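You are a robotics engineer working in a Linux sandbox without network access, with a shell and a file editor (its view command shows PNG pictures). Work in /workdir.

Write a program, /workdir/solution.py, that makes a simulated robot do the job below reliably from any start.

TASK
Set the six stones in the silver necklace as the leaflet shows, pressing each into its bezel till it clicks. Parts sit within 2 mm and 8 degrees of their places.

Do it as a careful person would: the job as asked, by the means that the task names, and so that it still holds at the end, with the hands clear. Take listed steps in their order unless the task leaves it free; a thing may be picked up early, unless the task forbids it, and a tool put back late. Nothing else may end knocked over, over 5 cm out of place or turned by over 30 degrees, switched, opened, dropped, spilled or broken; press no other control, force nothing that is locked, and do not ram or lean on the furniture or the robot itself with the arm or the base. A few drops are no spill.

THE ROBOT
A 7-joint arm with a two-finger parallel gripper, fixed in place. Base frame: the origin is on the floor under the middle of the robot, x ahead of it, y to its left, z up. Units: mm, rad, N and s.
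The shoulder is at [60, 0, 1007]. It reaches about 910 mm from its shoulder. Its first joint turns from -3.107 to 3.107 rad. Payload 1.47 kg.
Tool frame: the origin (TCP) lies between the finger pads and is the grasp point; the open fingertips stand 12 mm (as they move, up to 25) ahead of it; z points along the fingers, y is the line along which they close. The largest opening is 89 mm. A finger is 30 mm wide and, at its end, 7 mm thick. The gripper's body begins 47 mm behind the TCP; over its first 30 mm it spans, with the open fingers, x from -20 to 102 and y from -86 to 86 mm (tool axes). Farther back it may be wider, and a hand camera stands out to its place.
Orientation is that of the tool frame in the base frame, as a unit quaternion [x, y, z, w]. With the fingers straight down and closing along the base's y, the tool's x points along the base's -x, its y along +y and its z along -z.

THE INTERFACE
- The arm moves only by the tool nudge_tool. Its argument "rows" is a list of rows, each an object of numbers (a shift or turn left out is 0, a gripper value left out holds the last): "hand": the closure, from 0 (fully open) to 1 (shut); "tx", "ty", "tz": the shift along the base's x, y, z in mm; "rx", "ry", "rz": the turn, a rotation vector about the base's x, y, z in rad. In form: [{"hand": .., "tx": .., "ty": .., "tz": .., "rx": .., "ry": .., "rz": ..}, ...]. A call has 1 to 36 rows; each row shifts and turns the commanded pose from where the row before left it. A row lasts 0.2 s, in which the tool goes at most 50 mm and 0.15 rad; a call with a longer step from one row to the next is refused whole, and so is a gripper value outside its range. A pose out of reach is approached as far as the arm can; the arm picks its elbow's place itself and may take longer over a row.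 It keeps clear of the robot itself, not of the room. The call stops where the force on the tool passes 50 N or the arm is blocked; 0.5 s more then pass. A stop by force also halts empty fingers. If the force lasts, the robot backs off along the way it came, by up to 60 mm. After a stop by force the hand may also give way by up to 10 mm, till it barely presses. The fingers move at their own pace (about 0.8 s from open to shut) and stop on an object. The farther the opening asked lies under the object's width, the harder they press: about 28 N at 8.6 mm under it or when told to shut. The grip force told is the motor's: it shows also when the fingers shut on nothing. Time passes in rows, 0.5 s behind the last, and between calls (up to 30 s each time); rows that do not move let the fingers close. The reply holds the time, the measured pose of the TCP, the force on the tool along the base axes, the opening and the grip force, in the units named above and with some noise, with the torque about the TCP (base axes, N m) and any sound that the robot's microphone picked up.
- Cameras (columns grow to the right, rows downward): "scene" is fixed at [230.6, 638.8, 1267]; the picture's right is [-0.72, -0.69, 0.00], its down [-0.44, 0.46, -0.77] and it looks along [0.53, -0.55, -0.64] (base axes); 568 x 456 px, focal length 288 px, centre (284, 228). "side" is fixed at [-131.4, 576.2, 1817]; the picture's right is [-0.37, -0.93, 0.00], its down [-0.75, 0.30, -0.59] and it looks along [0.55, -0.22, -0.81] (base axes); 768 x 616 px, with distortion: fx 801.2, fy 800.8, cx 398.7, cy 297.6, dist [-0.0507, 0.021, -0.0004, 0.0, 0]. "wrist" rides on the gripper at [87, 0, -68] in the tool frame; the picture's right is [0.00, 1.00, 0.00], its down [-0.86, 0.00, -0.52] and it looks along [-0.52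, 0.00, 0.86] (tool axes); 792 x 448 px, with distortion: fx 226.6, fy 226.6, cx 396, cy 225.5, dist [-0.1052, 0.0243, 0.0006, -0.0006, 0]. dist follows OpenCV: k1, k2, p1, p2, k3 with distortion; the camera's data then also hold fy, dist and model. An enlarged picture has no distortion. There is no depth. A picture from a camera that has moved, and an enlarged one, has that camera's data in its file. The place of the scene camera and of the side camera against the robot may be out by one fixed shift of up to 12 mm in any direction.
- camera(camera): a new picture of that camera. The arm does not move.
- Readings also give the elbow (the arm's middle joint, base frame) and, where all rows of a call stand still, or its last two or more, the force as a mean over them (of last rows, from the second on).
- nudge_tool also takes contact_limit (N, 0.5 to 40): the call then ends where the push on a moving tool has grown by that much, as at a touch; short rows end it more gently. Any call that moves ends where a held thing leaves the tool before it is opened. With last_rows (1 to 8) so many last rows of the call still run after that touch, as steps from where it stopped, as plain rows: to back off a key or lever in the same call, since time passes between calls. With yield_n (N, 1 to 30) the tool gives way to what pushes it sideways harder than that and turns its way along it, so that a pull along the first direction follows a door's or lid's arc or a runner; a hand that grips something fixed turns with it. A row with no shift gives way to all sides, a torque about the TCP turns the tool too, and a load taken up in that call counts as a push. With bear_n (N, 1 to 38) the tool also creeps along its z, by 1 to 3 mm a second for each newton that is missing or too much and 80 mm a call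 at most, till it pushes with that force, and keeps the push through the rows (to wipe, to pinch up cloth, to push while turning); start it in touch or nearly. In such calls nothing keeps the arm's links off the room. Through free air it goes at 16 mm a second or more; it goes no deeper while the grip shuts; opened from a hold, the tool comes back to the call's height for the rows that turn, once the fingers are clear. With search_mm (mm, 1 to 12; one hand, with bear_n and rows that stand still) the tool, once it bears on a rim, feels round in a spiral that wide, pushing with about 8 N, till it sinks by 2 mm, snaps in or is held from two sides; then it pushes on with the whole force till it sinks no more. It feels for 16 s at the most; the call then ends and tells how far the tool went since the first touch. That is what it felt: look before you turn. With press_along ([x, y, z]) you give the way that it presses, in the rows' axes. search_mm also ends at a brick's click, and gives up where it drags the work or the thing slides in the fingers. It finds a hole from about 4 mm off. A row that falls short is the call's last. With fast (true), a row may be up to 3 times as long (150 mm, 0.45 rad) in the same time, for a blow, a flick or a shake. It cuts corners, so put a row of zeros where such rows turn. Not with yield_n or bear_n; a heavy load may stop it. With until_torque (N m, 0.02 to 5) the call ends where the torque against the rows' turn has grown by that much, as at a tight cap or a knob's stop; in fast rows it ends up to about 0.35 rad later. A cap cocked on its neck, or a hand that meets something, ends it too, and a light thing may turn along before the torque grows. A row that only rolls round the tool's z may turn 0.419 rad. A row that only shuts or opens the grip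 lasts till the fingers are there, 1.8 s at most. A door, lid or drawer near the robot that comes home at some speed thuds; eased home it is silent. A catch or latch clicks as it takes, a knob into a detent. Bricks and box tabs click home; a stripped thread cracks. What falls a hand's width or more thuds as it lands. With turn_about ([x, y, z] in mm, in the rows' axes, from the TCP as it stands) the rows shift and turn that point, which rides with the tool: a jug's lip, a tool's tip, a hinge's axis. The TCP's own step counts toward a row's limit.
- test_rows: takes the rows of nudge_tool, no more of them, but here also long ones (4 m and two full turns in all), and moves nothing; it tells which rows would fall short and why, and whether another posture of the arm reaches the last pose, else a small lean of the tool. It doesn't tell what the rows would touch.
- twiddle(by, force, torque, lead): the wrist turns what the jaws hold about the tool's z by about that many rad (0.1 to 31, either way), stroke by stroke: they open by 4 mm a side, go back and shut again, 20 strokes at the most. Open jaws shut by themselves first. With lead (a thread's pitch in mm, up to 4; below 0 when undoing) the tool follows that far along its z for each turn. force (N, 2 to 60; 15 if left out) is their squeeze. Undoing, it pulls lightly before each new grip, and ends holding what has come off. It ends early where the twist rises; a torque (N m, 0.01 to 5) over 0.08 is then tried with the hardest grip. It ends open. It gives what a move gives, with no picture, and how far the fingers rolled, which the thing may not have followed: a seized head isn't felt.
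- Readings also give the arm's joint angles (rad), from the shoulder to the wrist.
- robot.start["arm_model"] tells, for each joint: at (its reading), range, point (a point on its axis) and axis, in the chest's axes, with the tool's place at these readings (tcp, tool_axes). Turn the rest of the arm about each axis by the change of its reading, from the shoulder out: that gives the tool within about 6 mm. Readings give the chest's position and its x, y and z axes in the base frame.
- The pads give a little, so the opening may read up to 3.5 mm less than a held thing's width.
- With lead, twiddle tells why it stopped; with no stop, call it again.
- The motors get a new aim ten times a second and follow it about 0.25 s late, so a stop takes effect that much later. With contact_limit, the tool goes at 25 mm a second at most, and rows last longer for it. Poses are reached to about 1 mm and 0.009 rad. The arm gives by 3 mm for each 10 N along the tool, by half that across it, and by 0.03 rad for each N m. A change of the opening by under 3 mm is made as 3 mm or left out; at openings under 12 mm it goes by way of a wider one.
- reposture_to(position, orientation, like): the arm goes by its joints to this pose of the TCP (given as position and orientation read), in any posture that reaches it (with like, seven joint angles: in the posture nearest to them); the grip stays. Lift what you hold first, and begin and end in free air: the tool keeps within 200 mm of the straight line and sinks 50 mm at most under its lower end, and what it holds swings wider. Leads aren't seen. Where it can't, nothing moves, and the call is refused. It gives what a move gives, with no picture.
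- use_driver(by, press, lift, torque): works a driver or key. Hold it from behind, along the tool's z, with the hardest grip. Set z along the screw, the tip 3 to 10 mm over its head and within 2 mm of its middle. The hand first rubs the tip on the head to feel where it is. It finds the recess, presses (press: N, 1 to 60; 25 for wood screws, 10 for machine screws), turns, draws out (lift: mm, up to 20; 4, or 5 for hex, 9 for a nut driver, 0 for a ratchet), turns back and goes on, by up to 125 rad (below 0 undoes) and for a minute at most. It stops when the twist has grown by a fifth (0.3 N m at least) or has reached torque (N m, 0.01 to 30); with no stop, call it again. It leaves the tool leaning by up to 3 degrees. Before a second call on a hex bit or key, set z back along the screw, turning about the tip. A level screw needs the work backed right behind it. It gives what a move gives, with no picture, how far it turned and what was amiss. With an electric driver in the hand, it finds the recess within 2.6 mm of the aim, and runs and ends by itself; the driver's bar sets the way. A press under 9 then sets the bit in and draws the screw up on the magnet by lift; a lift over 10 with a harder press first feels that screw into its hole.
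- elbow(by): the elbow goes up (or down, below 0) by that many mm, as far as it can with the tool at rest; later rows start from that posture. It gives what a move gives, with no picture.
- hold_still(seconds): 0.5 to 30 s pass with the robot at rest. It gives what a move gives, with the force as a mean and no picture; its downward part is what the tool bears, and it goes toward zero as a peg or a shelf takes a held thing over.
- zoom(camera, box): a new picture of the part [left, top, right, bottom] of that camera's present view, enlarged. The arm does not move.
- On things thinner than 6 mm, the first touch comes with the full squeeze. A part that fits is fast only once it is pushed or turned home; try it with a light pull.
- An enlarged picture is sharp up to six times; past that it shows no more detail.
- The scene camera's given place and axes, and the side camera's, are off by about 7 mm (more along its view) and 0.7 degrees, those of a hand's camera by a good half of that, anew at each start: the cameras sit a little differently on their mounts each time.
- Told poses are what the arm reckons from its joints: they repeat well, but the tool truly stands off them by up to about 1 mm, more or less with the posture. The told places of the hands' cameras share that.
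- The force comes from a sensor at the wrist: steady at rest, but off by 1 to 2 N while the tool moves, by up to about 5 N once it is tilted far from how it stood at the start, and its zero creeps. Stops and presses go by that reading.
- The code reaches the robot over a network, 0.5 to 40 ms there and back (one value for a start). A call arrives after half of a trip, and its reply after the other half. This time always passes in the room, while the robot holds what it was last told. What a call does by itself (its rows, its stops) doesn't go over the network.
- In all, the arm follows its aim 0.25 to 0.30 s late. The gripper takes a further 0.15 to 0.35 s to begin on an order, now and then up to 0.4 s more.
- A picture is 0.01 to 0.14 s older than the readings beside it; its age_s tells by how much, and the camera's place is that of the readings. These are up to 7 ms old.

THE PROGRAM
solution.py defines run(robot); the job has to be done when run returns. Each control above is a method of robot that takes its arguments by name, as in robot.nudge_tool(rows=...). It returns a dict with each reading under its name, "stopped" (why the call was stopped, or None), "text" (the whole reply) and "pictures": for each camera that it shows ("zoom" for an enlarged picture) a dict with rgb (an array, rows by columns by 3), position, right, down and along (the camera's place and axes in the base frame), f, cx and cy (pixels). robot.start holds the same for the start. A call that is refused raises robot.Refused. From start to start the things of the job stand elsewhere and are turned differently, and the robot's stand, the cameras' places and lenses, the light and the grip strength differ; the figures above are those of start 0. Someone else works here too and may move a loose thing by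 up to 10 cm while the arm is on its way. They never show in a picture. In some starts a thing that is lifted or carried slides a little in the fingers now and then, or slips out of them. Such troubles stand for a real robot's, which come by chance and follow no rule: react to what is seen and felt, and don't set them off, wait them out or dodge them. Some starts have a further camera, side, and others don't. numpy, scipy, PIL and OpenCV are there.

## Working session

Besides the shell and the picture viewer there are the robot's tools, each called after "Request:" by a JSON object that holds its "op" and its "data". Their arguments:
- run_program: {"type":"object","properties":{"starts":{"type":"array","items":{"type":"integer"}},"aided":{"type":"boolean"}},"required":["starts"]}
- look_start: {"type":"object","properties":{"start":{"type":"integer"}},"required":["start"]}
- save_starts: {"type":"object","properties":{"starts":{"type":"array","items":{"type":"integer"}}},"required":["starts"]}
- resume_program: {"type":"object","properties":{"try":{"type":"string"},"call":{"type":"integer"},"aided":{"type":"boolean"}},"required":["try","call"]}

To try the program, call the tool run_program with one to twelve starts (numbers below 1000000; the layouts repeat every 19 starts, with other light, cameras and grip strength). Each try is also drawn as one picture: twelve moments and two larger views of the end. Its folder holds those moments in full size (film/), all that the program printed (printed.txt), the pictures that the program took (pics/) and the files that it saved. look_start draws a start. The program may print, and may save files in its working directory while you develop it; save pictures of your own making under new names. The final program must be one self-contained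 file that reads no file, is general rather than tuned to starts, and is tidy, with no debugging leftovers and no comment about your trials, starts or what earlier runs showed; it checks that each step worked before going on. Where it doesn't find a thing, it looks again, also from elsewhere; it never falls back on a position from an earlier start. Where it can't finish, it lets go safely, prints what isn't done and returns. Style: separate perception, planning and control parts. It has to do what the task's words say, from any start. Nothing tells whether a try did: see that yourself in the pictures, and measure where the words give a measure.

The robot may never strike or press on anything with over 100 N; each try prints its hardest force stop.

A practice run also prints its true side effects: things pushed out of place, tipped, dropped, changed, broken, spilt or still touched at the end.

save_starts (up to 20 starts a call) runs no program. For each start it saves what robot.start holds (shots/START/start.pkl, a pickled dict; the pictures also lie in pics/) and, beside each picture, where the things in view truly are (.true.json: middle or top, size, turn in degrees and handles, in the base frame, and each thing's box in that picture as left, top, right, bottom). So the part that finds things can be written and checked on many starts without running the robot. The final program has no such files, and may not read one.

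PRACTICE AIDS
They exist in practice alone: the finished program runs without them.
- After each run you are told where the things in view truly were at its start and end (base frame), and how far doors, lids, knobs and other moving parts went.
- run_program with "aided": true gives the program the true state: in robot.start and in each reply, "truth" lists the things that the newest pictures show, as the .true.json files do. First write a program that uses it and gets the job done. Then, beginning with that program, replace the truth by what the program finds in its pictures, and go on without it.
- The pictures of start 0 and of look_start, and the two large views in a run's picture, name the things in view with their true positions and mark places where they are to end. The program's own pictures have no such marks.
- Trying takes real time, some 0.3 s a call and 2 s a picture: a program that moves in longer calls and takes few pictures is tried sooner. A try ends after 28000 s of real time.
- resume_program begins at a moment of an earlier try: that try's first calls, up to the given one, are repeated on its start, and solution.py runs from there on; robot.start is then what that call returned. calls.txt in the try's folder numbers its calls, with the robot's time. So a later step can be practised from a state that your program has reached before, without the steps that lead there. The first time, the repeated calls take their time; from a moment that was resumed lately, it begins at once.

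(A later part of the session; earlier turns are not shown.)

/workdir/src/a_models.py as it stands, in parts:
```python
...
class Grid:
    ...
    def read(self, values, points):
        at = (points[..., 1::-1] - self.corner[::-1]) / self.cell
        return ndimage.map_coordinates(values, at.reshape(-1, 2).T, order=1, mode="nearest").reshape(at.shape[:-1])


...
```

```bash
cd /workdir && cat > t23.py <<'E'
import glob,pickle,re
import numpy as np
np.set_printoptions(precision=1,suppress=True)
for d in sorted(glob.glob('runs/0[12]*/')):
    try: L=pickle.load(open(d+'calls.pkl','rb'))
    except Exception: continue
    P=open(d+'printed.txt').read().split('\n')
    for i,(n,k,r) in enumerate(L):
        if n=='nudge_tool' and 'search_mm' in k:
            p=L[i-1][2]
            ln=[l for l in P if l.startswith(f'[{i-1:4d} ') and 'lower short' in l]
            print(d[5:-1],i,ln[0][13:50] if ln else '', 'F0',p['wrist_force'],'d',np.array(r['position'])-p['position'],'F',r['wrist_force'],'t',round(r['time_s']-p['time_s'],1),(r['stopped'] or '')[18:110])
E
python3 t23.py | cut -c1-260; grep -h -A1 "hover_over" runs/02[34]*/printed.txt | grep "lower short" | sed 's/.*lower short //' | awk '{print $1}' | sort -n | tr '\n' ' '
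```

```text
014_start13 172 lower short 2.80 at (482.2,389.6,786. F0 [0.4, 0.1, 0.1] d [-2.   0.2 -3. ] F [0.5, 0.0, 0.6] t 13.2 it sank and bears again, or is held from two sides; the commanded pose is now the measured o
014_start13 561 lower short 1.86 at (531.3,466.7,785. F0 [0.5, -0.2, -0.5] d [-0.5 -1.3 -1.8] F [1.2, 0.8, 0.2] t 5.6 it sank and bears again, or is held from two sides; the commanded pose is now the measured o
014_start13 615 lower short 3.06 at (564.7,346.8,786. F0 [0.8, 0.3, -0.4] d [-0.9  0.1 -2.9] F [0.9, 0.6, 0.5] t 5.8 it sank and bears again, or is held from two sides; the commanded pose is now the measured o
014_start15 118 lower short 2.54 at (365.1,501.9,786. F0 [-0.3, -0.1, 0.0] d [ 0.   0.4 -1.9] F [-0.2, -0.6, 1.8] t 10.0 it sank and bears again, or is held from two sides; the commanded pose is now the measured o
016_start0 248 lower short 2.90 off [0.56 0.3 ] STOP F0 [-0.3, -0.3, 0.2] d [-1.3 -0.4  0.4] F [-0.2, -0.3, 0.5] t 6.4 it sank and bears again, or is held from two sides; the commanded pose is now the measured o
016_start0 287 lower short 1.20 off [0.25 1.09] STOP F0 [0.6, 0.5, -1.2] d [ 0.  -0.7 -0.6] F [-0.1, 0.0, 0.3] t 6.9 it sank and bears again, or is held from two sides; the commanded pose is now the measured o
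016_start0 443 lower short 1.10 off [0.41 0.69] STOP F0 [0.0, 1.0, -1.2] d [ 0.  -0.5 -0.5] F [-0.5, 1.0, -0.8] t 7.5 it sank and bears again, or is held from two sides; the commanded pose is now the measured o
016_start1 174 lower short 2.50 off [-0.01 -0.14] ST F0 [0.2, -0.6, 0.1] d [-0.4 -1.6 -2.3] F [0.3, -0.1, 1.4] t 8.0 it sank and bears again, or is held from two sides; the commanded pose is now the measured o
016_start1 311 lower short 2.80 off [ 0.58 -0.17] ST F0 [-0.1, -0.1, 0.3] d [-0.9 -1.1 -2.9] F [0.0, -0.7, 1.7] t 9.6 it sank and bears again, or is held from two sides; the commanded pose is now the measured o
016_start1 351 lower short 2.10 off [0.15 0.25] STOP F0 [-0.1, -0.2, 0.2] d [-0.5 -0.1 -2.2] F [-0.1, -0.8, 1.0] t 9.0 it sank and bears again, or is held from two sides; the commanded pose is now the measured o
016_start1 393 lower short 2.70 off [0.01 0.31] STOP F0 [-0.2, 0.0, 0.3] d [ 0.2 -2.  -2.9] F [0.2, 0.2, 0.7] t 9.0 it sank and bears again, or is held from two sides; the commanded pose is now the measured o
016_start1 433 lower short 2.30 off [ 1.1  -0.32] ST F0 [-0.2, -0.4, -0.1] d [-0.4 -1.1 -2.1] F [0.4, 0.6, 0.6] t 5.8 it sank and bears again, or is held from two sides; the commanded pose is now the measured o
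016_start1 537 lower short 2.90 off [0.48 0.39] STOP F0 [-0.9, 0.1, 0.0] d [-1.7 -0.5 -2.7] F [0.9, 1.1, -0.1] t 9.6 it sank and bears again, or is held from two sides; the commanded pose is now the measured o
016_start10 73 lower short 2.00 off [-0.07 -0.76] ST F0 [0.2, -0.5, -0.4] d [-0.3 -1.4 -1.6] F [0.9, 0.6, 0.0] t 8.1 it sank and bears again, or is held from two sides; the commanded pose is now the measured o
016_start10 113 lower short 1.80 off [ 0.13 -0.15] ST F0 [0.0, -0.2, -0.1] d [-0.1 -0.9 -1.3] F [0.3, 0.6, 0.9] t 6.1 it sank and bears again, or is held from two sides; the commanded pose is now the measured o
016_start10 303 lower short 1.80 off [0.38 0.37] STOP F0 [0.9, 1.3, -0.1] d [ 0.5 -0.8 -1.8] F [0.2, 0.9, 1.9] t 7.8 it sank and bears again, or is held from two sides; the commanded pose is now the measured o
016_start10 447 lower short 1.60 off [0.12 0.42] STOP F0 [0.6, 0.8, -0.2] d [-0.2 -0.2 -1.5] F [0.2, -1.6, 11.0] t 17.4 
016_start12 209 lower short 3.00 off [-0.08 -0.16] ST F0 [0.1, 0.0, 0.4] d [ 2.   1.6 -3.3] F [-0.1, -0.7, 0.5] t 14.4 it sank and bears again, or is held from two sides; the commanded pose is now the measured o
016_start12 316 lower short 3.10 off [1.06 0.8 ] STOP F0 [-0.1, -0.6, 0.4] d [-1.2 -1.9 -3. ] F [-0.2, -0.4, 0.5] t 8.1 it sank and bears again, or is held from two sides; the commanded pose is now the measured o
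016_start12 356 lower short 2.10 off [-0.31  0.15] ST F0 [-0.2, -0.5, -0.1] d [-0.7 -1.1 -1.8] F [0.7, 0.4, 0.5] t 7.8 it sank and bears again, or is held from two sides; the commanded pose is now the measured o
016_start12 396 lower short 3.10 off [-0.2   0.28] ST F0 [-0.3, -0.5, 0.3] d [ 0.4 -2.  -3.1] F [0.2, 0.6, 0.4] t 11.6 it sank and bears again, or is held from two sides; the commanded pose is now the measured o
016_start17 169 lower short 1.70 off [ 0.05 -1.24] ST F0 [-0.2, -0.4, 0.0] d [-0.7 -0.6 -1.9] F [0.8, 1.2, 1.3] t 7.3 it sank and bears again, or is held from two sides; the commanded pose is now the measured o
016_start17 209 lower short 1.80 off [-0.02 -0.22] ST F0 [0.6, 0.2, 0.2] d [ 0.  -0.7 -1.4] F [0.3, 0.7, 0.7] t 6.2 it sank and bears again, or is held from two sides; the commanded pose is now the measured o
016_start17 282 lower short 3.50 off [0.38 0.51] STOP F0 [0.2, 0.4, 0.5] d [-2.2 -2.1 -3.5] F [1.1, 1.3, 1.1] t 11.3 it sank and bears again, or is held from two sides; the commanded pose is now the measured o
016_start17 322 lower short 1.50 off [ 0.02 -0.37] ST F0 [0.6, -0.1, -0.1] d [ 0.2 -1.  -1. ] F [0.7, 0.3, 0.8] t 7.2 it sank and bears again, or is held from two sides; the commanded pose is now the measured o
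016_start17 427 lower short 3.20 off [0.35 0.43] STOP F0 [0.7, 0.4, 0.1] d [-1.8  1.  -3.4] F [0.8, -0.2, 2.1] t 9.0 it sank and bears again, or is held from two sides; the commanded pose is now the measured o
016_start18 73 lower short 1.80 off [-0.02  0.28] ST F0 [0.0, 0.4, 0.4] d [ 0.  -0.4 -2. ] F [-1.7, -1.9, 11.3] t 17.2 
016_start18 180 lower short 4.10 off [0.16 0.5 ] STOP F0 [0.4, 0.3, 0.2] d [ 0.3 -1.2 -3.3] F [0.2, 0.1, 1.1] t 10.9 it sank and bears again, or is held from two sides; the commanded pose is now the measured o
016_start18 270 lower short 1.00 off [0.65 0.42] STOP F0 [-0.1, -0.1, -0.2] d [ 0.5 -1.2 -1.1] F [-0.2, 0.0, 1.2] t 7.3 it sank and bears again, or is held from two sides; the commanded pose is now the measured o
016_start18 342 lower short 1.10 off [0.4  0.03] STOP F0 [-0.4, -0.3, 0.3] d [-0.4 -1.1 -1. ] F [-0.5, 0.6, 1.4] t 7.3 it sank and bears again, or is held from two sides; the commanded pose is now the measured o
016_start18 382 lower short 1.20 off [0.23 0.15] STOP F0 [-0.3, -0.3, -0.1] d [-0.4 -0.4 -0.8] F [0.5, 0.9, 0.6] t 10.4 it sank and bears again, or is held from two sides; the commanded pose is now the measured o
016_start2 105 lower short 2.10 off [-0.29  0.49] ST F0 [0.4, 0.3, 0.4] d [-0.1 -1.  -1.5] F [0.4, 0.8, 0.1] t 9.3 it sank and bears again, or is held from two sides; the commanded pose is now the measured o
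016_start2 352 lower short 3.20 off [ 0.6  -0.03] ST F0 [0.1, -0.3, 0.7] d [-2.5 -2.4 -2.9] F [0.5, 0.3, 1.6] t 10.1 it sank and bears again, or is held from two sides; the commanded pose is now the measured o
016_start2 392 lower short 2.00 off [0.14 0.43] STOP F0 [0.5, 0.0, 0.1] d [-0.8 -1.2 -1.5] F [0.9, 0.4, 1.0] t 7.5 it sank and bears again, or is held from two sides; the commanded pose is now the measured o
016_start2 432 lower short 1.50 off [1.06 0.81] STOP F0 [1.3, 0.6, 0.4] d [ 0.2  0.  -2.5] F [1.4, 1.0, 0.6] t 2.0 it sank and bears again, or is held from two sides; the commanded pose is now the measured o
016_start3 608 lower short 2.00 off [ 0.34 -0.5 ] ST F0 [0.0, 0.0, 0.0] d [-0.6 -1.3 -2.1] F [0.4, 0.7, 1.5] t 5.9 it sank and bears again, or is held from two sides; the commanded pose is now the measured o
016_start3 725 lower short 2.40 off [0.46 0.4 ] STOP F0 [0.3, -0.1, 0.0] d [-0.9 -0.9 -2.5] F [0.1, 0.3, 0.9] t 8.5 it sank and bears again, or is held from two sides; the commanded pose is now the measured o
016_start6 73 lower short 2.00 off [-0.22 -0.57] ST F0 [0.3, -0.6, 0.2] d [-0.5 -0.9 -1.5] F [0.2, 0.2, 0.9] t 8.8 it sank and bears again, or is held from two sides; the commanded pose is now the measured o
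016_start6 330 lower short 1.60 off [ 1.29 -0.3 ] ST F0 [0.4, -0.4, 1.0] d [-0.5 -0.8 -1.4] F [0.2, 0.1, 2.0] t 6.6 it sank and bears again, or is held from two sides; the commanded pose is now the measured o
016_start6 370 lower short 1.60 off [-0.07 -0.83] ST F0 [0.2, -0.3, 0.5] d [-0.7 -0.6 -1.6] F [0.9, 0.4, 1.4] t 7.3 it sank and bears again, or is held from two sides; the commanded pose is now the measured o
016_start7 75 lower short 2.10 off [ 0.28 -0.44] ST F0 [-1.1, -0.7, -0.2] d [-1.  -0.7 -1.7] F [0.9, 0.5, 0.9] t 7.7 it sank and bears again, or is held from two sides; the commanded pose is now the measured o
016_start7 147 lower short 1.60 off [-0.94 -0.19] ST F0 [0.2, 0.1, -0.4] d [-0.3 -1.1 -1.9] F [0.5, 0.8, 0.7] t 6.0 it sank and bears again, or is held from two sides; the commanded pose is now the measured o
016_start7 238 lower short 3.40 off [-0.4   0.54] ST F0 [-0.1, 0.6, 0.2] d [ 0.1 -1.8 -3.3] F [-0.1, 0.1, 0.8] t 10.0 it sank and bears again, or is held from two sides; the commanded pose is now the measured o
016_start8 148 lower short 1.30 off [ 0.18 -0.5 ] ST F0 [-1.0, -1.2, -0.3] d [ 0.1 -0.8 -1.9] F [-0.4, 0.0, 0.8] t 6.1 it sank and bears again, or is held from two sides; the commanded pose is now the measured o
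016_start8 188 lower short 2.50 off [ 0.21 -0.55] ST F0 [-0.2, 0.1, -0.3] d [ 0.5 -0.6 -2. ] F [-0.4, 0.1, 0.4] t 5.4 it sank and bears again, or is held from two sides; the commanded pose is now the measured o
016_start8 263 lower short 3.10 off [0.17 0.05] STOP F0 [-0.7, 0.3, 1.5] d [ 1.2 -1.5 -3.3] F [0.0, 1.2, 1.0] t 10.4 it sank and bears again, or is held from two sides; the commanded pose is now the measured o
016_start8 396 lower short 2.60 off [-0.08 -0.12] ST F0 [-0.7, 0.2, -0.1] d [-1.2 -0.4 -2.3] F [0.3, 0.4, 0.3] t 6.9 it sank and bears again, or is held from two sides; the commanded pose is now the measured o
016_start8 436 lower short 3.30 off [0.94 0.07] STOP F0 [-0.7, 0.2, 0.2] d [-0.7 -0.4 -3.1] F [0.0, -0.5, 0.4] t 5.5 it sank and bears again, or is held from two sides; the commanded pose is now the measured o
016_start8 476 lower short 1.10 off [0.9 0. ] STOP  F0 [2.0, -1.0, -1.4] d [ 0.6 -1.5 -0.8] F [-0.6, 0.2, 3.6] t 17.2 
017_start1 130 lower short 2.40 off [-0.32  0.15] ST F0 [-0.2, -0.4, 0.5] d [-0.3  0.  -2.1] F [0.5, -1.0, 1.3] t 9.3 it sank and bears again, or is held from two sides; the commanded pose is now the measured o
017_start11 333 lower short 2.20 off [ 0.52 -0.04] ST F0 [0.0, 0.1, -0.3] d [-0.9 -0.5 -2.3] F [0.6, 1.3, 0.6] t 6.5 it sank and bears again, or is held from two sides; the commanded pose is now the measured o
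017_start11 374 lower short 2.90 off [ 0.09 -0.1 ] ST F0 [-0.4, -0.1, 0.1] d [-1.6  0.3 -3.5] F [0.3, 0.2, 0.7] t 11.9 it sank and bears again, or is held from two sides; the commanded pose is now the measured o
017_start13 73 lower short 2.40 off [0.11 0.27] STOP F0 [-0.1, 0.4, 0.0] d [-1.2 -0.7 -2.3] F [0.5, 1.0, 0.7] t 8.2 it sank and bears again, or is held from two sides; the commanded pose is now the measured o
017_start13 145 lower short 2.70 off [0.3  0.84] STOP F0 [0.4, 0.4, -0.4] d [-1.1  0.4 -2.6] F [-0.4, -0.3, 1.3] t 5.4 it sank and bears again, or is held from two sides; the commanded pose is now the measured o
017_start13 251 lower short 3.20 off [ 0.71 -0.1 ] ST F0 [0.3, 0.0, 0.0] d [-2.3 -1.2 -3.3] F [0.6, 0.3, 1.2] t 11.3 it sank and bears again, or is held from two sides; the commanded pose is now the measured o
017_start13 323 lower short 2.30 off [ 0.2  -0.07] ST F0 [0.2, 0.2, -0.1] d [-1.1 -0.4 -1.9] F [0.6, -0.1, 0.6] t 6.6 it sank and bears again, or is held from two sides; the commanded pose is now the measured o
017_start13 363 lower short 2.90 off [0.55 0.06] STOP F0 [0.5, -0.2, 0.1] d [-1.5 -1.5 -3.1] F [0.7, 0.0, 1.5] t 8.6 it sank and bears again, or is held from two sides; the commanded pose is now the measured o
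017_start15 113 lower short 3.20 off [0.11 0.71] STOP F0 [-0.1, -0.4, 0.3] d [-2.  -2.4 -3.6] F [0.0, -0.6, 0.6] t 12.6 it sank and bears again, or is held from two sides; the commanded pose is now the measured o
017_start15 153 lower short 3.30 off [-0.09 -0.34] ST F0 [-0.3, -0.1, 0.4] d [-1.5  2.3 -3.1] F [-0.3, -1.4, 1.4] t 11.0 it sank and bears again, or is held from two sides; the commanded pose is now the measured o
017_start15 193 lower short 3.10 off [0.07 0.43] STOP F0 [-0.3, -0.2, 0.3] d [-0.5 -2.2 -2.9] F [0.4, 0.3, 1.1] t 8.7 it sank and bears again, or is held from two sides; the commanded pose is now the measured o
017_start15 233 lower short 3.30 off [0.44 0.14] STOP F0 [-0.1, -0.1, 0.3] d [-1.5 -1.8 -3.3] F [-0.4, 1.1, 0.4] t 11.9 it sank and bears again, or is held from two sides; the commanded pose is now the measured o
017_start15 315 lower short 2.40 off [ 0.35 -0.46] ST F0 [-0.3, -0.2, 0.4] d [ 0.2 -0.4 -1.8] F [-0.6, 0.1, 1.4] t 8.8 it sank and bears again, or is held from two sides; the commanded pose is now the measured o
017_start16 105 lower short 3.00 off [-0.77  0.04] ST F0 [0.1, 0.1, -0.1] d [ 0.7  1.2 -2.8] F [1.0, 0.3, 0.6] t 7.3 it sank and bears again, or is held from two sides; the commanded pose is now the measured o
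017_start16 216 lower short 1.20 off [ 0.42 -0.08] ST F0 [0.1, -0.3, 0.3] d [-0.1 -1.1  0.2] F [0.0, 0.3, 0.0] t 6.1 it sank and bears again, or is held from two sides; the commanded pose is now the measured o
017_start16 295 lower short 3.00 off [-0.05  0.1 ] ST F0 [0.1, -0.1, -0.3] d [ 1.  -1.2 -3.1] F [0.1, -0.4, 0.0] t 10.9 it sank and bears again, or is held from two sides; the commanded pose is now the measured o
017_start16 335 lower short 2.30 off [ 0.15 -0.24] ST F0 [-0.3, 0.8, -0.2] d [-0.5  0.4 -2.4] F [0.4, 0.2, 0.5] t 8.7 it sank and bears again, or is held from two sides; the commanded pose is now the measured o
017_start4 137 lower short 2.10 off [0.1  0.24] STOP F0 [-1.1, -0.7, -0.2] d [-0.6 -0.1 -2.2] F [0.1, -0.2, 1.1] t 8.3 it sank and bears again, or is held from two sides; the commanded pose is now the measured o
017_start4 209 lower short 3.10 off [ 1.06 -0.53] ST F0 [0.2, 0.0, 0.4] d [-1.8 -0.9 -3. ] F [-0.2, -0.4, 2.5] t 7.4 it sank and bears again, or is held from two sides; the commanded pose is now the measured o
017_start4 249 lower short 3.00 off [ 0.37 -0.05] ST F0 [-0.2, -0.1, 0.8] d [-0.9 -0.4 -2.5] F [0.3, -0.1, 0.9] t 8.9 it sank and bears again, or is held from two sides; the commanded pose is now the measured o
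017_start4 328 lower short 2.70 off [ 0.08 -0.31] ST F0 [0.1, -0.1, 0.4] d [-1.3 -0.3 -2.2] F [1.2, -0.7, 1.3] t 5.9 it sank and bears again, or is held from two sides; the commanded pose is now the measured o
017_start5 73 lower short 3.30 off [-0.04 -0.08] ST F0 [-0.5, 0.3, 0.3] d [-0.3 -2.3 -2.9] F [-0.3, 0.4, 0.6] t 10.3 it sank and bears again, or is held from two sides; the commanded pose is now the measured o
017_start5 153 lower short 2.40 off [ 0.06 -0.38] ST F0 [-0.1, -0.2, -0.1] d [ 0.  -0.6 -2.3] F [-0.2, 0.1, 0.1] t 6.4 it sank and bears again, or is held from two sides; the commanded pose is now the measured o
017_start5 264 lower short 3.20 off [ 0.03 -0.04] ST F0 [-0.5, -0.2, 0.3] d [-0.5 -2.1 -2.9] F [-1.3, 0.8, 1.1] t 8.9 it sank and bears again, or is held from two sides; the commanded pose is now the measured o
< truncated lines 74-149 >
...it sank and bears again, or is held from two sides; the commanded pose is now the measured o
020_start16 535 lower short 1.10 off [0.52 0.64] STOP F0 [0.4, 0.4, -0.7] d [-0.8  0.2 -0.9] F [0.6, 0.2, 0.6] t 8.6 it sank and bears again, or is held from two sides; the commanded pose is now the measured o
023_start1008 108 lower short 1.30 off [-0.01 -0.28] ST F0 [-0.1, -0.1, -0.3] d [-0.9 -0.6 -1.3] F [0.5, 0.2, 0.3] t 7.6 it sank and bears again, or is held from two sides; the commanded pose is now the measured o
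023_start1008 253 lower short 3.10 off [0.65 0.04] STOP F0 [-0.2, -0.2, -0.3] d [-0.6 -2.1 -3.1] F [0.0, 0.6, 0.5] t 7.7 it sank and bears again, or is held from two sides; the commanded pose is now the measured o
023_start1008 334 lower short 2.80 off [ 0.18 -0.21] ST F0 [-0.2, -0.9, -0.2] d [-1.1 -1.3 -2.3] F [-0.4, -0.5, 0.7] t 9.7 it sank and bears again, or is held from two sides; the commanded pose is now the measured o
023_start1008 374 lower short 2.90 off [0.61 0.61] STOP F0 [-0.2, -0.7, -0.4] d [-0.6 -2.1 -2.9] F [0.5, -0.1, 0.4] t 8.5 it sank and bears again, or is held from two sides; the commanded pose is now the measured o
023_start1011 145 lower short 1.30 off [0.11 0.1 ] STOP F0 [-0.5, -0.3, 0.0] d [-0.5  0.1 -1. ] F [0.0, 0.3, 0.9] t 7.1 it sank and bears again, or is held from two sides; the commanded pose is now the measured o
023_start1011 256 lower short 1.90 off [0.12 0.01] STOP F0 [-1.5, -0.7, 0.2] d [-1.2 -0.5 -1.6] F [0.0, -0.2, 1.2] t 7.6 it sank and bears again, or is held from two sides; the commanded pose is now the measured o
023_start1011 337 lower short 2.70 off [0.24 0.05] STOP F0 [-1.2, 0.2, 0.7] d [-1.5 -1.2 -2.6] F [0.1, 0.3, 1.1] t 7.8 it sank and bears again, or is held from two sides; the commanded pose is now the measured o
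023_start1011 377 lower short 3.10 off [ 0.75 -1.13] ST F0 [-0.7, 0.0, 0.2] d [-0.7  2.4 -2.9] F [0.4, -0.8, 0.4] t 7.4 it sank and bears again, or is held from two sides; the commanded pose is now the measured o
023_start1013 224 lower short 2.80 off [0.81 0.04] STOP F0 [0.5, -0.1, 0.0] d [-1.8 -0.9 -2.7] F [1.7, 0.4, 1.3] t 7.6 it sank and bears again, or is held from two sides; the commanded pose is now the measured o
023_start1013 300 lower short 2.20 off [ 0.05 -0.2 ] ST F0 [0.0, -0.3, 0.8] d [-0.8  0.  -2.3] F [0.5, -0.4, 1.3] t 8.9 it sank and bears again, or is held from two sides; the commanded pose is now the measured o
023_start1013 404 lower short 3.10 off [ 0.43 -0.93] ST F0 [0.3, -0.4, 0.4] d [-1.8  1.5 -2.8] F [1.3, 0.3, 1.0] t 10.6 it sank and bears again, or is held from two sides; the commanded pose is now the measured o
023_start1016 106 lower short 2.30 off [0.05 0.1 ] STOP F0 [0.4, -0.8, 0.2] d [ 0.9 -1.8 -2.5] F [-2.2, -0.9, 6.8] t 17.2 
023_start1016 189 lower short 2.90 off [0.12 0.23] STOP F0 [-0.1, -0.7, 0.6] d [ 0.2 -3.  -2.7] F [0.5, 1.2, 0.9] t 10.1 it sank and bears again, or is held from two sides; the commanded pose is now the measured o
023_start1016 231 lower short 3.40 off [-0.03  0.98] ST F0 [-0.2, -0.5, 0.5] d [ 0.6 -4.  -3.9] F [-0.3, 0.9, 1.6] t 11.1 it sank and bears again, or is held from two sides; the commanded pose is now the measured o
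023_start1017 170 lower short 2.80 off [0.05 0.39] STOP F0 [-0.2, -0.2, 0.5] d [ 0.4 -3.1 -3.1] F [0.4, 0.9, 0.6] t 11.4 it sank and bears again, or is held from two sides; the commanded pose is now the measured o
023_start1017 412 lower short 2.60 off [-0.02  0.39] ST F0 [-0.3, 0.1, 0.0] d [-1.8 -1.1 -2.4] F [0.1, 0.9, 1.1] t 8.1 it sank and bears again, or is held from two sides; the commanded pose is now the measured o
023_start1017 456 lower short 2.10 off [-0.27 -0.33] ST F0 [-0.5, 0.1, 0.0] d [-1.3 -0.9 -1.6] F [0.9, 1.1, 0.9] t 7.6 it sank and bears again, or is held from two sides; the commanded pose is now the measured o
023_start1017 535 lower short 3.60 off [ 0.75 -0.19] ST F0 [0.1, 0.5, 0.7] d [-2.3  0.  -3.3] F [0.7, 1.4, 2.2] t 10.0 it sank and bears again, or is held from two sides; the commanded pose is now the measured o
023_start25 78 lower short 2.20 off [0.03 0.07] STOP F0 [-0.4, 0.3, -0.1] d [-0.7 -1.3 -2. ] F [0.1, 0.3, -0.2] t 8.8 it sank and bears again, or is held from two sides; the commanded pose is now the measured o
023_start25 118 lower short 2.60 off [ 0.21 -0.11] ST F0 [-0.2, 0.2, 0.2] d [-1.6 -0.5 -2.2] F [0.8, 0.7, 0.5] t 7.2 it sank and bears again, or is held from two sides; the commanded pose is now the measured o
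023_start25 226 lower short 2.30 off [ 0.11 -0.19] ST F0 [-0.4, 0.1, 0.4] d [-2.  -0.7 -2.1] F [0.4, 0.4, 1.1] t 7.8 it sank and bears again, or is held from two sides; the commanded pose is now the measured o
023_start25 367 lower short 1.10 off [0.49 0.58] STOP F0 [-0.1, 0.2, 0.0] d [-1.5 -0.4 -1.7] F [1.3, 0.6, 0.6] t 5.1 it sank and bears again, or is held from two sides; the commanded pose is now the measured o
023_start25 407 lower short 2.00 off [ 0.2  -0.58] ST F0 [0.3, 0.3, 0.0] d [-0.5  0.5 -2.1] F [0.5, 0.0, 1.4] t 6.7 it sank and bears again, or is held from two sides; the commanded pose is now the measured o
023_start6 224 lower short 1.80 off [ 0.12 -0.26] ST F0 [-0.3, -0.6, 0.4] d [-0.2  0.  -1.3] F [0.2, -0.5, 0.8] t 1.1 the force on the tool passed its limit at 50 N (the readings are from after the stop); the c
023_start6 300 lower short 1.50 off [ 0.41 -0.57] ST F0 [1.4, -0.6, -0.5] d [-0.3  0.6 -1.5] F [4.2, -8.6, 5.4] t 17.5 
023_start6 379 lower short 3.40 off [-0.03  0.68] ST F0 [0.4, 0.2, 0.9] d [ 0.6 -2.1 -2.9] F [-0.6, 0.2, 2.3] t 7.3 it sank and bears again, or is held from two sides; the commanded pose is now the measured o
024_start114 212 lower short 1.90 off [ 0.05 -0.02] ST F0 [-0.3, -0.9, 0.2] d [-0.6 -1.1 -1.4] F [0.1, 0.7, 0.7] t 7.3 it sank and bears again, or is held from two sides; the commanded pose is now the measured o
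024_start114 411 lower short 2.50 off [0.09 0.52] STOP F0 [-0.6, -0.8, 0.6] d [-1.2 -2.1 -2.1] F [0.9, 0.9, 1.4] t 7.1 it sank and bears again, or is held from two sides; the commanded pose is now the measured o
024_start116 447 lower short 2.50 off [0.29 0.75] STOP F0 [1.1, 1.2, 0.4] d [ 0.3 -0.3 -2.4] F [0.0, 1.1, 1.3] t 7.6 it sank and bears again, or is held from two sides; the commanded pose is now the measured o
024_start116 487 lower short 1.50 off [-0.09  0.38] ST F0 [0.3, 2.3, -0.7] d [ 0.2 -0.4 -1.3] F [-0.3, 1.9, 1.2] t 7.0 it sank and bears again, or is held from two sides; the commanded pose is now the measured o
024_start117 176 lower short 2.40 off [0.69 0.02] STOP F0 [-0.2, -0.1, -0.1] d [ 0.1 -0.9 -2.2] F [-0.2, 0.1, 1.2] t 7.3 it sank and bears again, or is held from two sides; the commanded pose is now the measured o
024_start117 540 lower short 2.10 off [-0.18  0.91] ST F0 [-1.1, 0.8, 0.1] d [ 0.  -0.4 -1.6] F [-1.3, 1.1, 1.2] t 7.0 it sank and bears again, or is held from two sides; the commanded pose is now the measured o
024_start118 274 lower short 2.50 off [ 0.18 -0.47] ST F0 [-0.3, -0.5, -0.3] d [-1.2 -1.1 -2.8] F [0.5, 0.0, 0.3] t 8.6 it sank and bears again, or is held from two sides; the commanded pose is now the measured o
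024_start118 347 lower short 1.90 off [-0.3 -0.4] STOP F0 [0.0, -1.2, -0.7] d [-0.4 -0.7 -1.5] F [-0.3, -0.8, 0.1] t 6.2 it sank and bears again, or is held from two sides; the commanded pose is now the measured o
024_start118 387 lower short 3.30 off [0.28 0.93] STOP F0 [-0.4, -0.9, -0.1] d [-2.7 -1.6 -3. ] F [0.8, -1.0, 0.3] t 10.9 it sank and bears again, or is held from two sides; the commanded pose is now the measured o
024_start118 429 lower short 2.00 off [-0.28  0.45] ST F0 [-1.0, -0.6, -0.6] d [-1.2 -0.5 -1.6] F [0.4, -0.1, 0.3] t 7.3 it sank and bears again, or is held from two sides; the commanded pose is now the measured o
024_start118 469 lower short 2.70 off [-0.21  0.06] ST F0 [-0.5, -0.8, -0.7] d [-1.5 -1.1 -2.6] F [0.5, -0.2, 0.3] t 8.0 it sank and bears again, or is held from two sides; the commanded pose is now the measured o
024_start119 131 lower short 2.20 off [-0.08 -0.1 ] ST F0 [0.0, 0.1, -0.1] d [ 0.6 -1.5 -2.2] F [-0.1, 0.6, 1.0] t 8.2 it sank and bears again, or is held from two sides; the commanded pose is now the measured o
024_start119 171 lower short 2.50 off [-0.09  0.52] ST F0 [0.0, 0.0, 0.2] d [ 0.7 -1.3 -2.3] F [0.7, 2.8, 3.9] t 17.2 
024_start119 215 lower short 2.30 off [0.25 0.14] STOP F0 [-0.3, 0.1, 0.0] d [-0.4 -1.6 -2.2] F [-0.7, 1.2, 1.0] t 8.4 it sank and bears again, or is held from two sides; the commanded pose is now the measured o
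024_start119 335 lower short 2.60 off [0.05 0.  ] STOP F0 [-0.3, 0.2, 0.0] d [-0.1 -2.  -2.5] F [-0.5, 1.1, 1.4] t 8.1 it sank and bears again, or is held from two sides; the commanded pose is now the measured o
024_start121 148 lower short 2.40 off [ 0.45 -0.49] ST F0 [-0.1, 0.1, 0.0] d [-1.  -0.4 -2.4] F [-0.6, -0.2, 1.2] t 1.2 the force on the tool passed its limit at 50 N (the readings are from after the stop); the c
024_start121 190 lower short 2.50 off [ 0.1 -0.7] STOP F0 [-0.1, -0.2, 0.2] d [-1.2 -1.6 -2.6] F [0.3, 0.0, 1.4] t 8.2 it sank and bears again, or is held from two sides; the commanded pose is now the measured o
024_start121 297 lower short 1.90 off [-0.12 -0.15] ST F0 [-0.3, 0.3, 0.2] d [-0.7  0.  -1.7] F [0.9, 0.3, 1.2] t 6.4 it sank and bears again, or is held from two sides; the commanded pose is now the measured o
024_start121 337 lower short 3.10 off [-0.34 -0.12] ST F0 [0.1, -0.4, 0.7] d [ 0.2 -1.7 -3.5] F [0.0, -0.7, 1.4] t 9.7 it sank and bears again, or is held from two sides; the commanded pose is now the measured o
024_start121 433 lower short 3.00 off [ 0.38 -0.61] ST F0 [0.2, 0.3, 0.4] d [-0.5  2.3 -3.2] F [-0.2, -0.4, 1.9] t 8.2 it sank and bears again, or is held from two sides; the commanded pose is now the measured o
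024_start122 179 lower short 3.00 off [-0.31 -0.54] ST F0 [-0.5, -0.6, 0.8] d [-1.3 -1.3 -3.2] F [-0.3, -0.3, 0.5] t 7.1 it sank and bears again, or is held from two sides; the commanded pose is now the measured o
024_start122 219 lower short 2.10 off [ 0.34 -0.37] ST F0 [-0.4, -0.5, 0.3] d [-1.1 -0.2 -2.4] F [-0.3, 0.3, 1.5] t 6.8 it sank and bears again, or is held from two sides; the commanded pose is now the measured o
024_start122 402 lower short 3.00 off [0.18 0.31] STOP F0 [-0.4, -0.4, 0.8] d [-2.9  0.1 -3.2] F [0.5, -0.1, 1.0] t 9.6 it sank and bears again, or is held from two sides; the commanded pose is now the measured o
024_start122 445 lower short 2.20 off [-0.02 -0.28] ST F0 [-0.5, -0.4, 0.4] d [-1.3 -0.3 -2.4] F [-0.4, -0.3, 0.9] t 6.9 it sank and bears again, or is held from two sides; the commanded pose is now the measured o
024_start122 485 lower short 3.10 off [ 0.91 -0.43] ST F0 [-0.6, -0.4, 0.4] d [-2.1  2.1 -2.8] F [-1.0, -1.6, 1.5] t 10.5 it sank and bears again, or is held from two sides; the commanded pose is now the measured o
024_start126 254 lower short 2.40 off [-0.19 -0.01] ST F0 [0.5, -0.4, -0.3] d [ 0.2 -0.3 -2. ] F [0.5, -0.5, 0.5] t 8.7 it sank and bears again, or is held from two sides; the commanded pose is now the measured o
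024_start126 391 lower short 2.90 off [0.14 0.29] STOP F0 [-0.1, -0.4, 0.0] d [-1.5 -2.2 -2.6] F [0.7, 1.3, 0.4] t 10.8 it sank and bears again, or is held from two sides; the commanded pose is now the measured o
024_start126 433 lower short 2.80 off [-0.14  0.28] ST F0 [0.2, -0.2, 0.0] d [-0.6 -2.5 -2.9] F [0.5, 0.3, 0.3] t 11.1 it sank and bears again, or is held from two sides; the commanded pose is now the measured o
024_start128 189 lower short 2.00 off [0.42 0.05] STOP F0 [0.0, -0.5, 0.0] d [-0.6 -1.2 -2. ] F [1.0, 1.1, 0.2] t 6.9 it sank and bears again, or is held from two sides; the commanded pose is now the measured o
024_start128 397 lower short 1.70 off [ 0.74 -0.16] ST F0 [-0.2, 0.1, 0.1] d [ 0.2 -1.4 -1.5] F [0.1, 1.0, 1.0] t 7.4 it sank and bears again, or is held from two sides; the commanded pose is now the measured o
024_start131 111 lower short 3.20 off [0.36 0.45] STOP F0 [0.2, -0.4, 0.5] d [-1.6 -1.9 -3.2] F [0.1, 0.2, 1.7] t 11.6 it sank and bears again, or is held from two sides; the commanded pose is now the measured o
024_start131 185 lower short 2.60 off [ 0.53 -0.33] ST F0 [-0.4, -0.6, 0.2] d [-0.4 -1.5 -2.4] F [-0.1, 0.3, 0.9] t 7.0 it sank and bears again, or is held from two sides; the commanded pose is now the measured o
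024_start131 264 lower short 2.10 off [ 0.22 -0.41] ST F0 [0.9, -1.2, -0.3] d [ 0.2 -1.  -2.1] F [-0.2, -0.4, 0.3] t 6.7 it sank and bears again, or is held from two sides; the commanded pose is now the measured o
024_start131 308 lower short 2.30 off [ 0.15 -0.13] ST F0 [-0.2, -0.5, -0.1] d [ 0.1 -1.4 -2.1] F [-0.3, -0.8, 1.2] t 7.8 it sank and bears again, or is held from two sides; the commanded pose is now the measured o
024_start131 348 lower short 2.60 off [-0.42  0.34] ST F0 [-0.2, -0.8, 0.0] d [-0.4 -1.6 -2.5] F [0.1, 0.3, 0.9] t 8.3 it sank and bears again, or is held from two sides; the commanded pose is now the measured o
024_start131 457 lower short 3.10 off [0.12 0.44] STOP F0 [-0.1, -0.9, 0.0] d [-1.2 -0.4 -2.4] F [0.0, -0.6, 1.0] t 9.0 it sank and bears again, or is held from two sides; the commanded pose is now the measured o
024_start132 83 lower short 3.00 off [-0.62 -0.09] ST F0 [0.0, -0.1, 0.0] d [-0.2 -2.2 -2.7] F [0.6, 0.1, 1.7] t 8.4 it sank and bears again, or is held from two sides; the commanded pose is now the measured o
024_start132 303 lower short 2.20 off [0.1  0.36] STOP F0 [-0.1, -0.2, 0.1] d [-1.3 -1.2 -2.1] F [-0.3, 0.1, 1.7] t 9.1 it sank and bears again, or is held from two sides; the commanded pose is now the measured o
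024_start132 344 lower short 1.70 off [ 0.47 -0.35] ST F0 [0.1, -0.3, -0.4] d [ 0.1 -0.9 -1.6] F [0.2, -0.1, 0.6] t 8.3 it sank and bears again, or is held from two sides; the commanded pose is now the measured o
024_start132 384 lower short 2.20 off [-0.14 -0.27] ST F0 [-0.5, -0.3, -0.6] d [-0.4 -1.1 -1.9] F [-0.2, 0.0, 1.0] t 8.3 it sank and bears again, or is held from two sides; the commanded pose is now the measured o
024_start132 424 lower short 3.10 off [-0.04  0.25] ST F0 [0.0, -0.1, 0.1] d [-1.3 -2.2 -3.2] F [-0.1, 0.4, 0.1] t 10.2 it sank and bears again, or is held from two sides; the commanded pose is now the measured o
-0.70 -0.30 -0.10 -0.10 -0.10 0.00 0.00 0.00 0.00 0.00 0.00 0.00 0.10 0.10 0.10 0.10 0.10 0.10 0.10 0.20 0.20 0.20 0.20 0.20 0.20 0.20 0.20 0.20 0.20 0.30 0.30 0.30 0.30 0.30 0.30 0.30 0.30 0.30 0.40 0.40 0.40 0.40 0.40 0.40 0.40 0.40 0.40 0.40 0.50 0.50 0.60 0.70 0.90 1.10 1.30 1.30 1.30 1.50 1.50 1.70 1.70 1.80 1.90 1.90 1.90 1.90 2.00 2.00 2.00 2.10 2.10 2.10 2.10 2.20 2.20 2.20 2.20 2.20 2.20 2.20 2.30 2.30 2.30 2.30 2.40 2.40 2.40 2.50 2.50 2.50 2.50 2.50 2.60 2.60 2.60 2.60 2.60 2.70 2.70 2.80 2.80 2.80 2.80 2.90 2.90 2.90 3.00 3.00 3.00 3.00 3.00 3.10 3.10 3.10 3.10 3.10 3.10 3.10 3.20 3.30 3.40 3.40 3.60 
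```

```bash
cd /workdir && python3 - <<'E'
import pickle
for d,i in (('023_start6',224),('024_start121',148)):
    L=pickle.load(open(f'runs/{d}/calls.pkl','rb'))
    print(L[i-1][2]['text'][:420].replace('\n',' | ')); print(L[i][2]['text'][:520].replace('\n',' | ')); print()
E
ls runs/023_start6; grep -il "hardest" -r runs/023_start6 runs/024_start121 runs/024_start127 --include=*.txt | head; tail -3 runs/023_start6/calls.txt | cut -c1-200; grep -n "^ *22[345]" runs/023_start6/calls.txt | cut -c1-300
```

```text
time_s: 346.5 | position: [524.0, 25.1, 784.9] | orientation: [0.985, -0.172, -0.001, -0.002] | wrist_force: [-0.3, -0.6, 0.4] | torque: [-0.04, 0.02, 0.0] | gripper_width: 18.0 | grip_force: 24.4 | joint angles: [0.051, 0.29, 0.002, 2.26, 0.007, 0.593, 0.393] | elbow: [193.9, 7.2, 1273.0] | joints allow a turn about the tool's z of: [3.316, -4.189] | chest position: [-0.1, 0.0, 1006.9] | chest axes: [[1.0, 0.0, 0.0], [0.0, 1.0, 0.0], [0.
time_s: 347.6 | position: [523.8, 25.1, 783.6] | orientation: [0.985, -0.172, 0.0, -0.003] | wrist_force: [0.2, -0.5, 0.8] | mean force: [-0.29, -1.27, 3.2] | torque: [-0.01, 0.05, 0.0] | gripper_width: 18.0 | grip_force: 24.3 | joint angles: [0.051, 0.291, 0.002, 2.264, 0.007, 0.586, 0.391] | elbow: [193.9, 7.2, 1273.0] | joints allow a turn about the tool's z of: [3.316, -4.189] | chest position: [-0.1, 0.0, 1006.9] | chest axes: [[1.0, 0.0, 0.0], [0.0, 1.0, 0.0], [0.0, 0.0, 1.0]] | stops so far: 1, the hardest at 50 N | stopped in row 3: t

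time_s: 215.4 | position: [433.7, 114.6, 786.0] | orientation: [0.996, -0.084, 0.002, -0.001] | wrist_force: [-0.1, 0.1, 0.0] | torque: [-0.02, 0.0, 0.0] | gripper_width: 19.5 | grip_force: 21.7 | joint angles: [-0.354, 0.117, 0.635, 2.539, -0.141, 0.508, 0.572] | elbow: [142.1, 3.1, 1293.1] | joints allow a turn about the tool's z of: [2.443, -4.363] | chest position: [-0.1, 0.1, 1007.2] | chest axes: [[1.0, 0.0, 0.0], [0.0, 1.0, 0.0], [
time_s: 216.6 | position: [432.7, 114.2, 783.6] | orientation: [0.996, -0.085, 0.0, -0.001] | wrist_force: [-0.6, -0.2, 1.2] | mean force: [-2.96, -0.52, 5.9] | torque: [-0.02, 0.03, 0.01] | gripper_width: 19.5 | grip_force: 21.9 | joint angles: [-0.353, 0.124, 0.632, 2.539, -0.148, 0.506, 0.576] | elbow: [144.3, 2.1, 1293.0] | joints allow a turn about the tool's z of: [2.443, -4.363] | the tool went since the first touch: [-0.9, -0.2, -2.1] | chest position: [-0.1, 0.1, 1007.2] | chest axes: [[1.0, 0.0, 0.0], [0.0, 1.0, 0.0], [0.0, 0.0, 1

calls.pkl
calls.txt
film
film.png
pics
printed.txt
solution.py
388 632.8 s nudge_tool
389 638.1 s nudge_tool
390 639.9 s nudge_tool
223:223 346.5 s nudge_tool
224:224 347.6 s nudge_tool
225:225 349.1 s nudge_tool
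```

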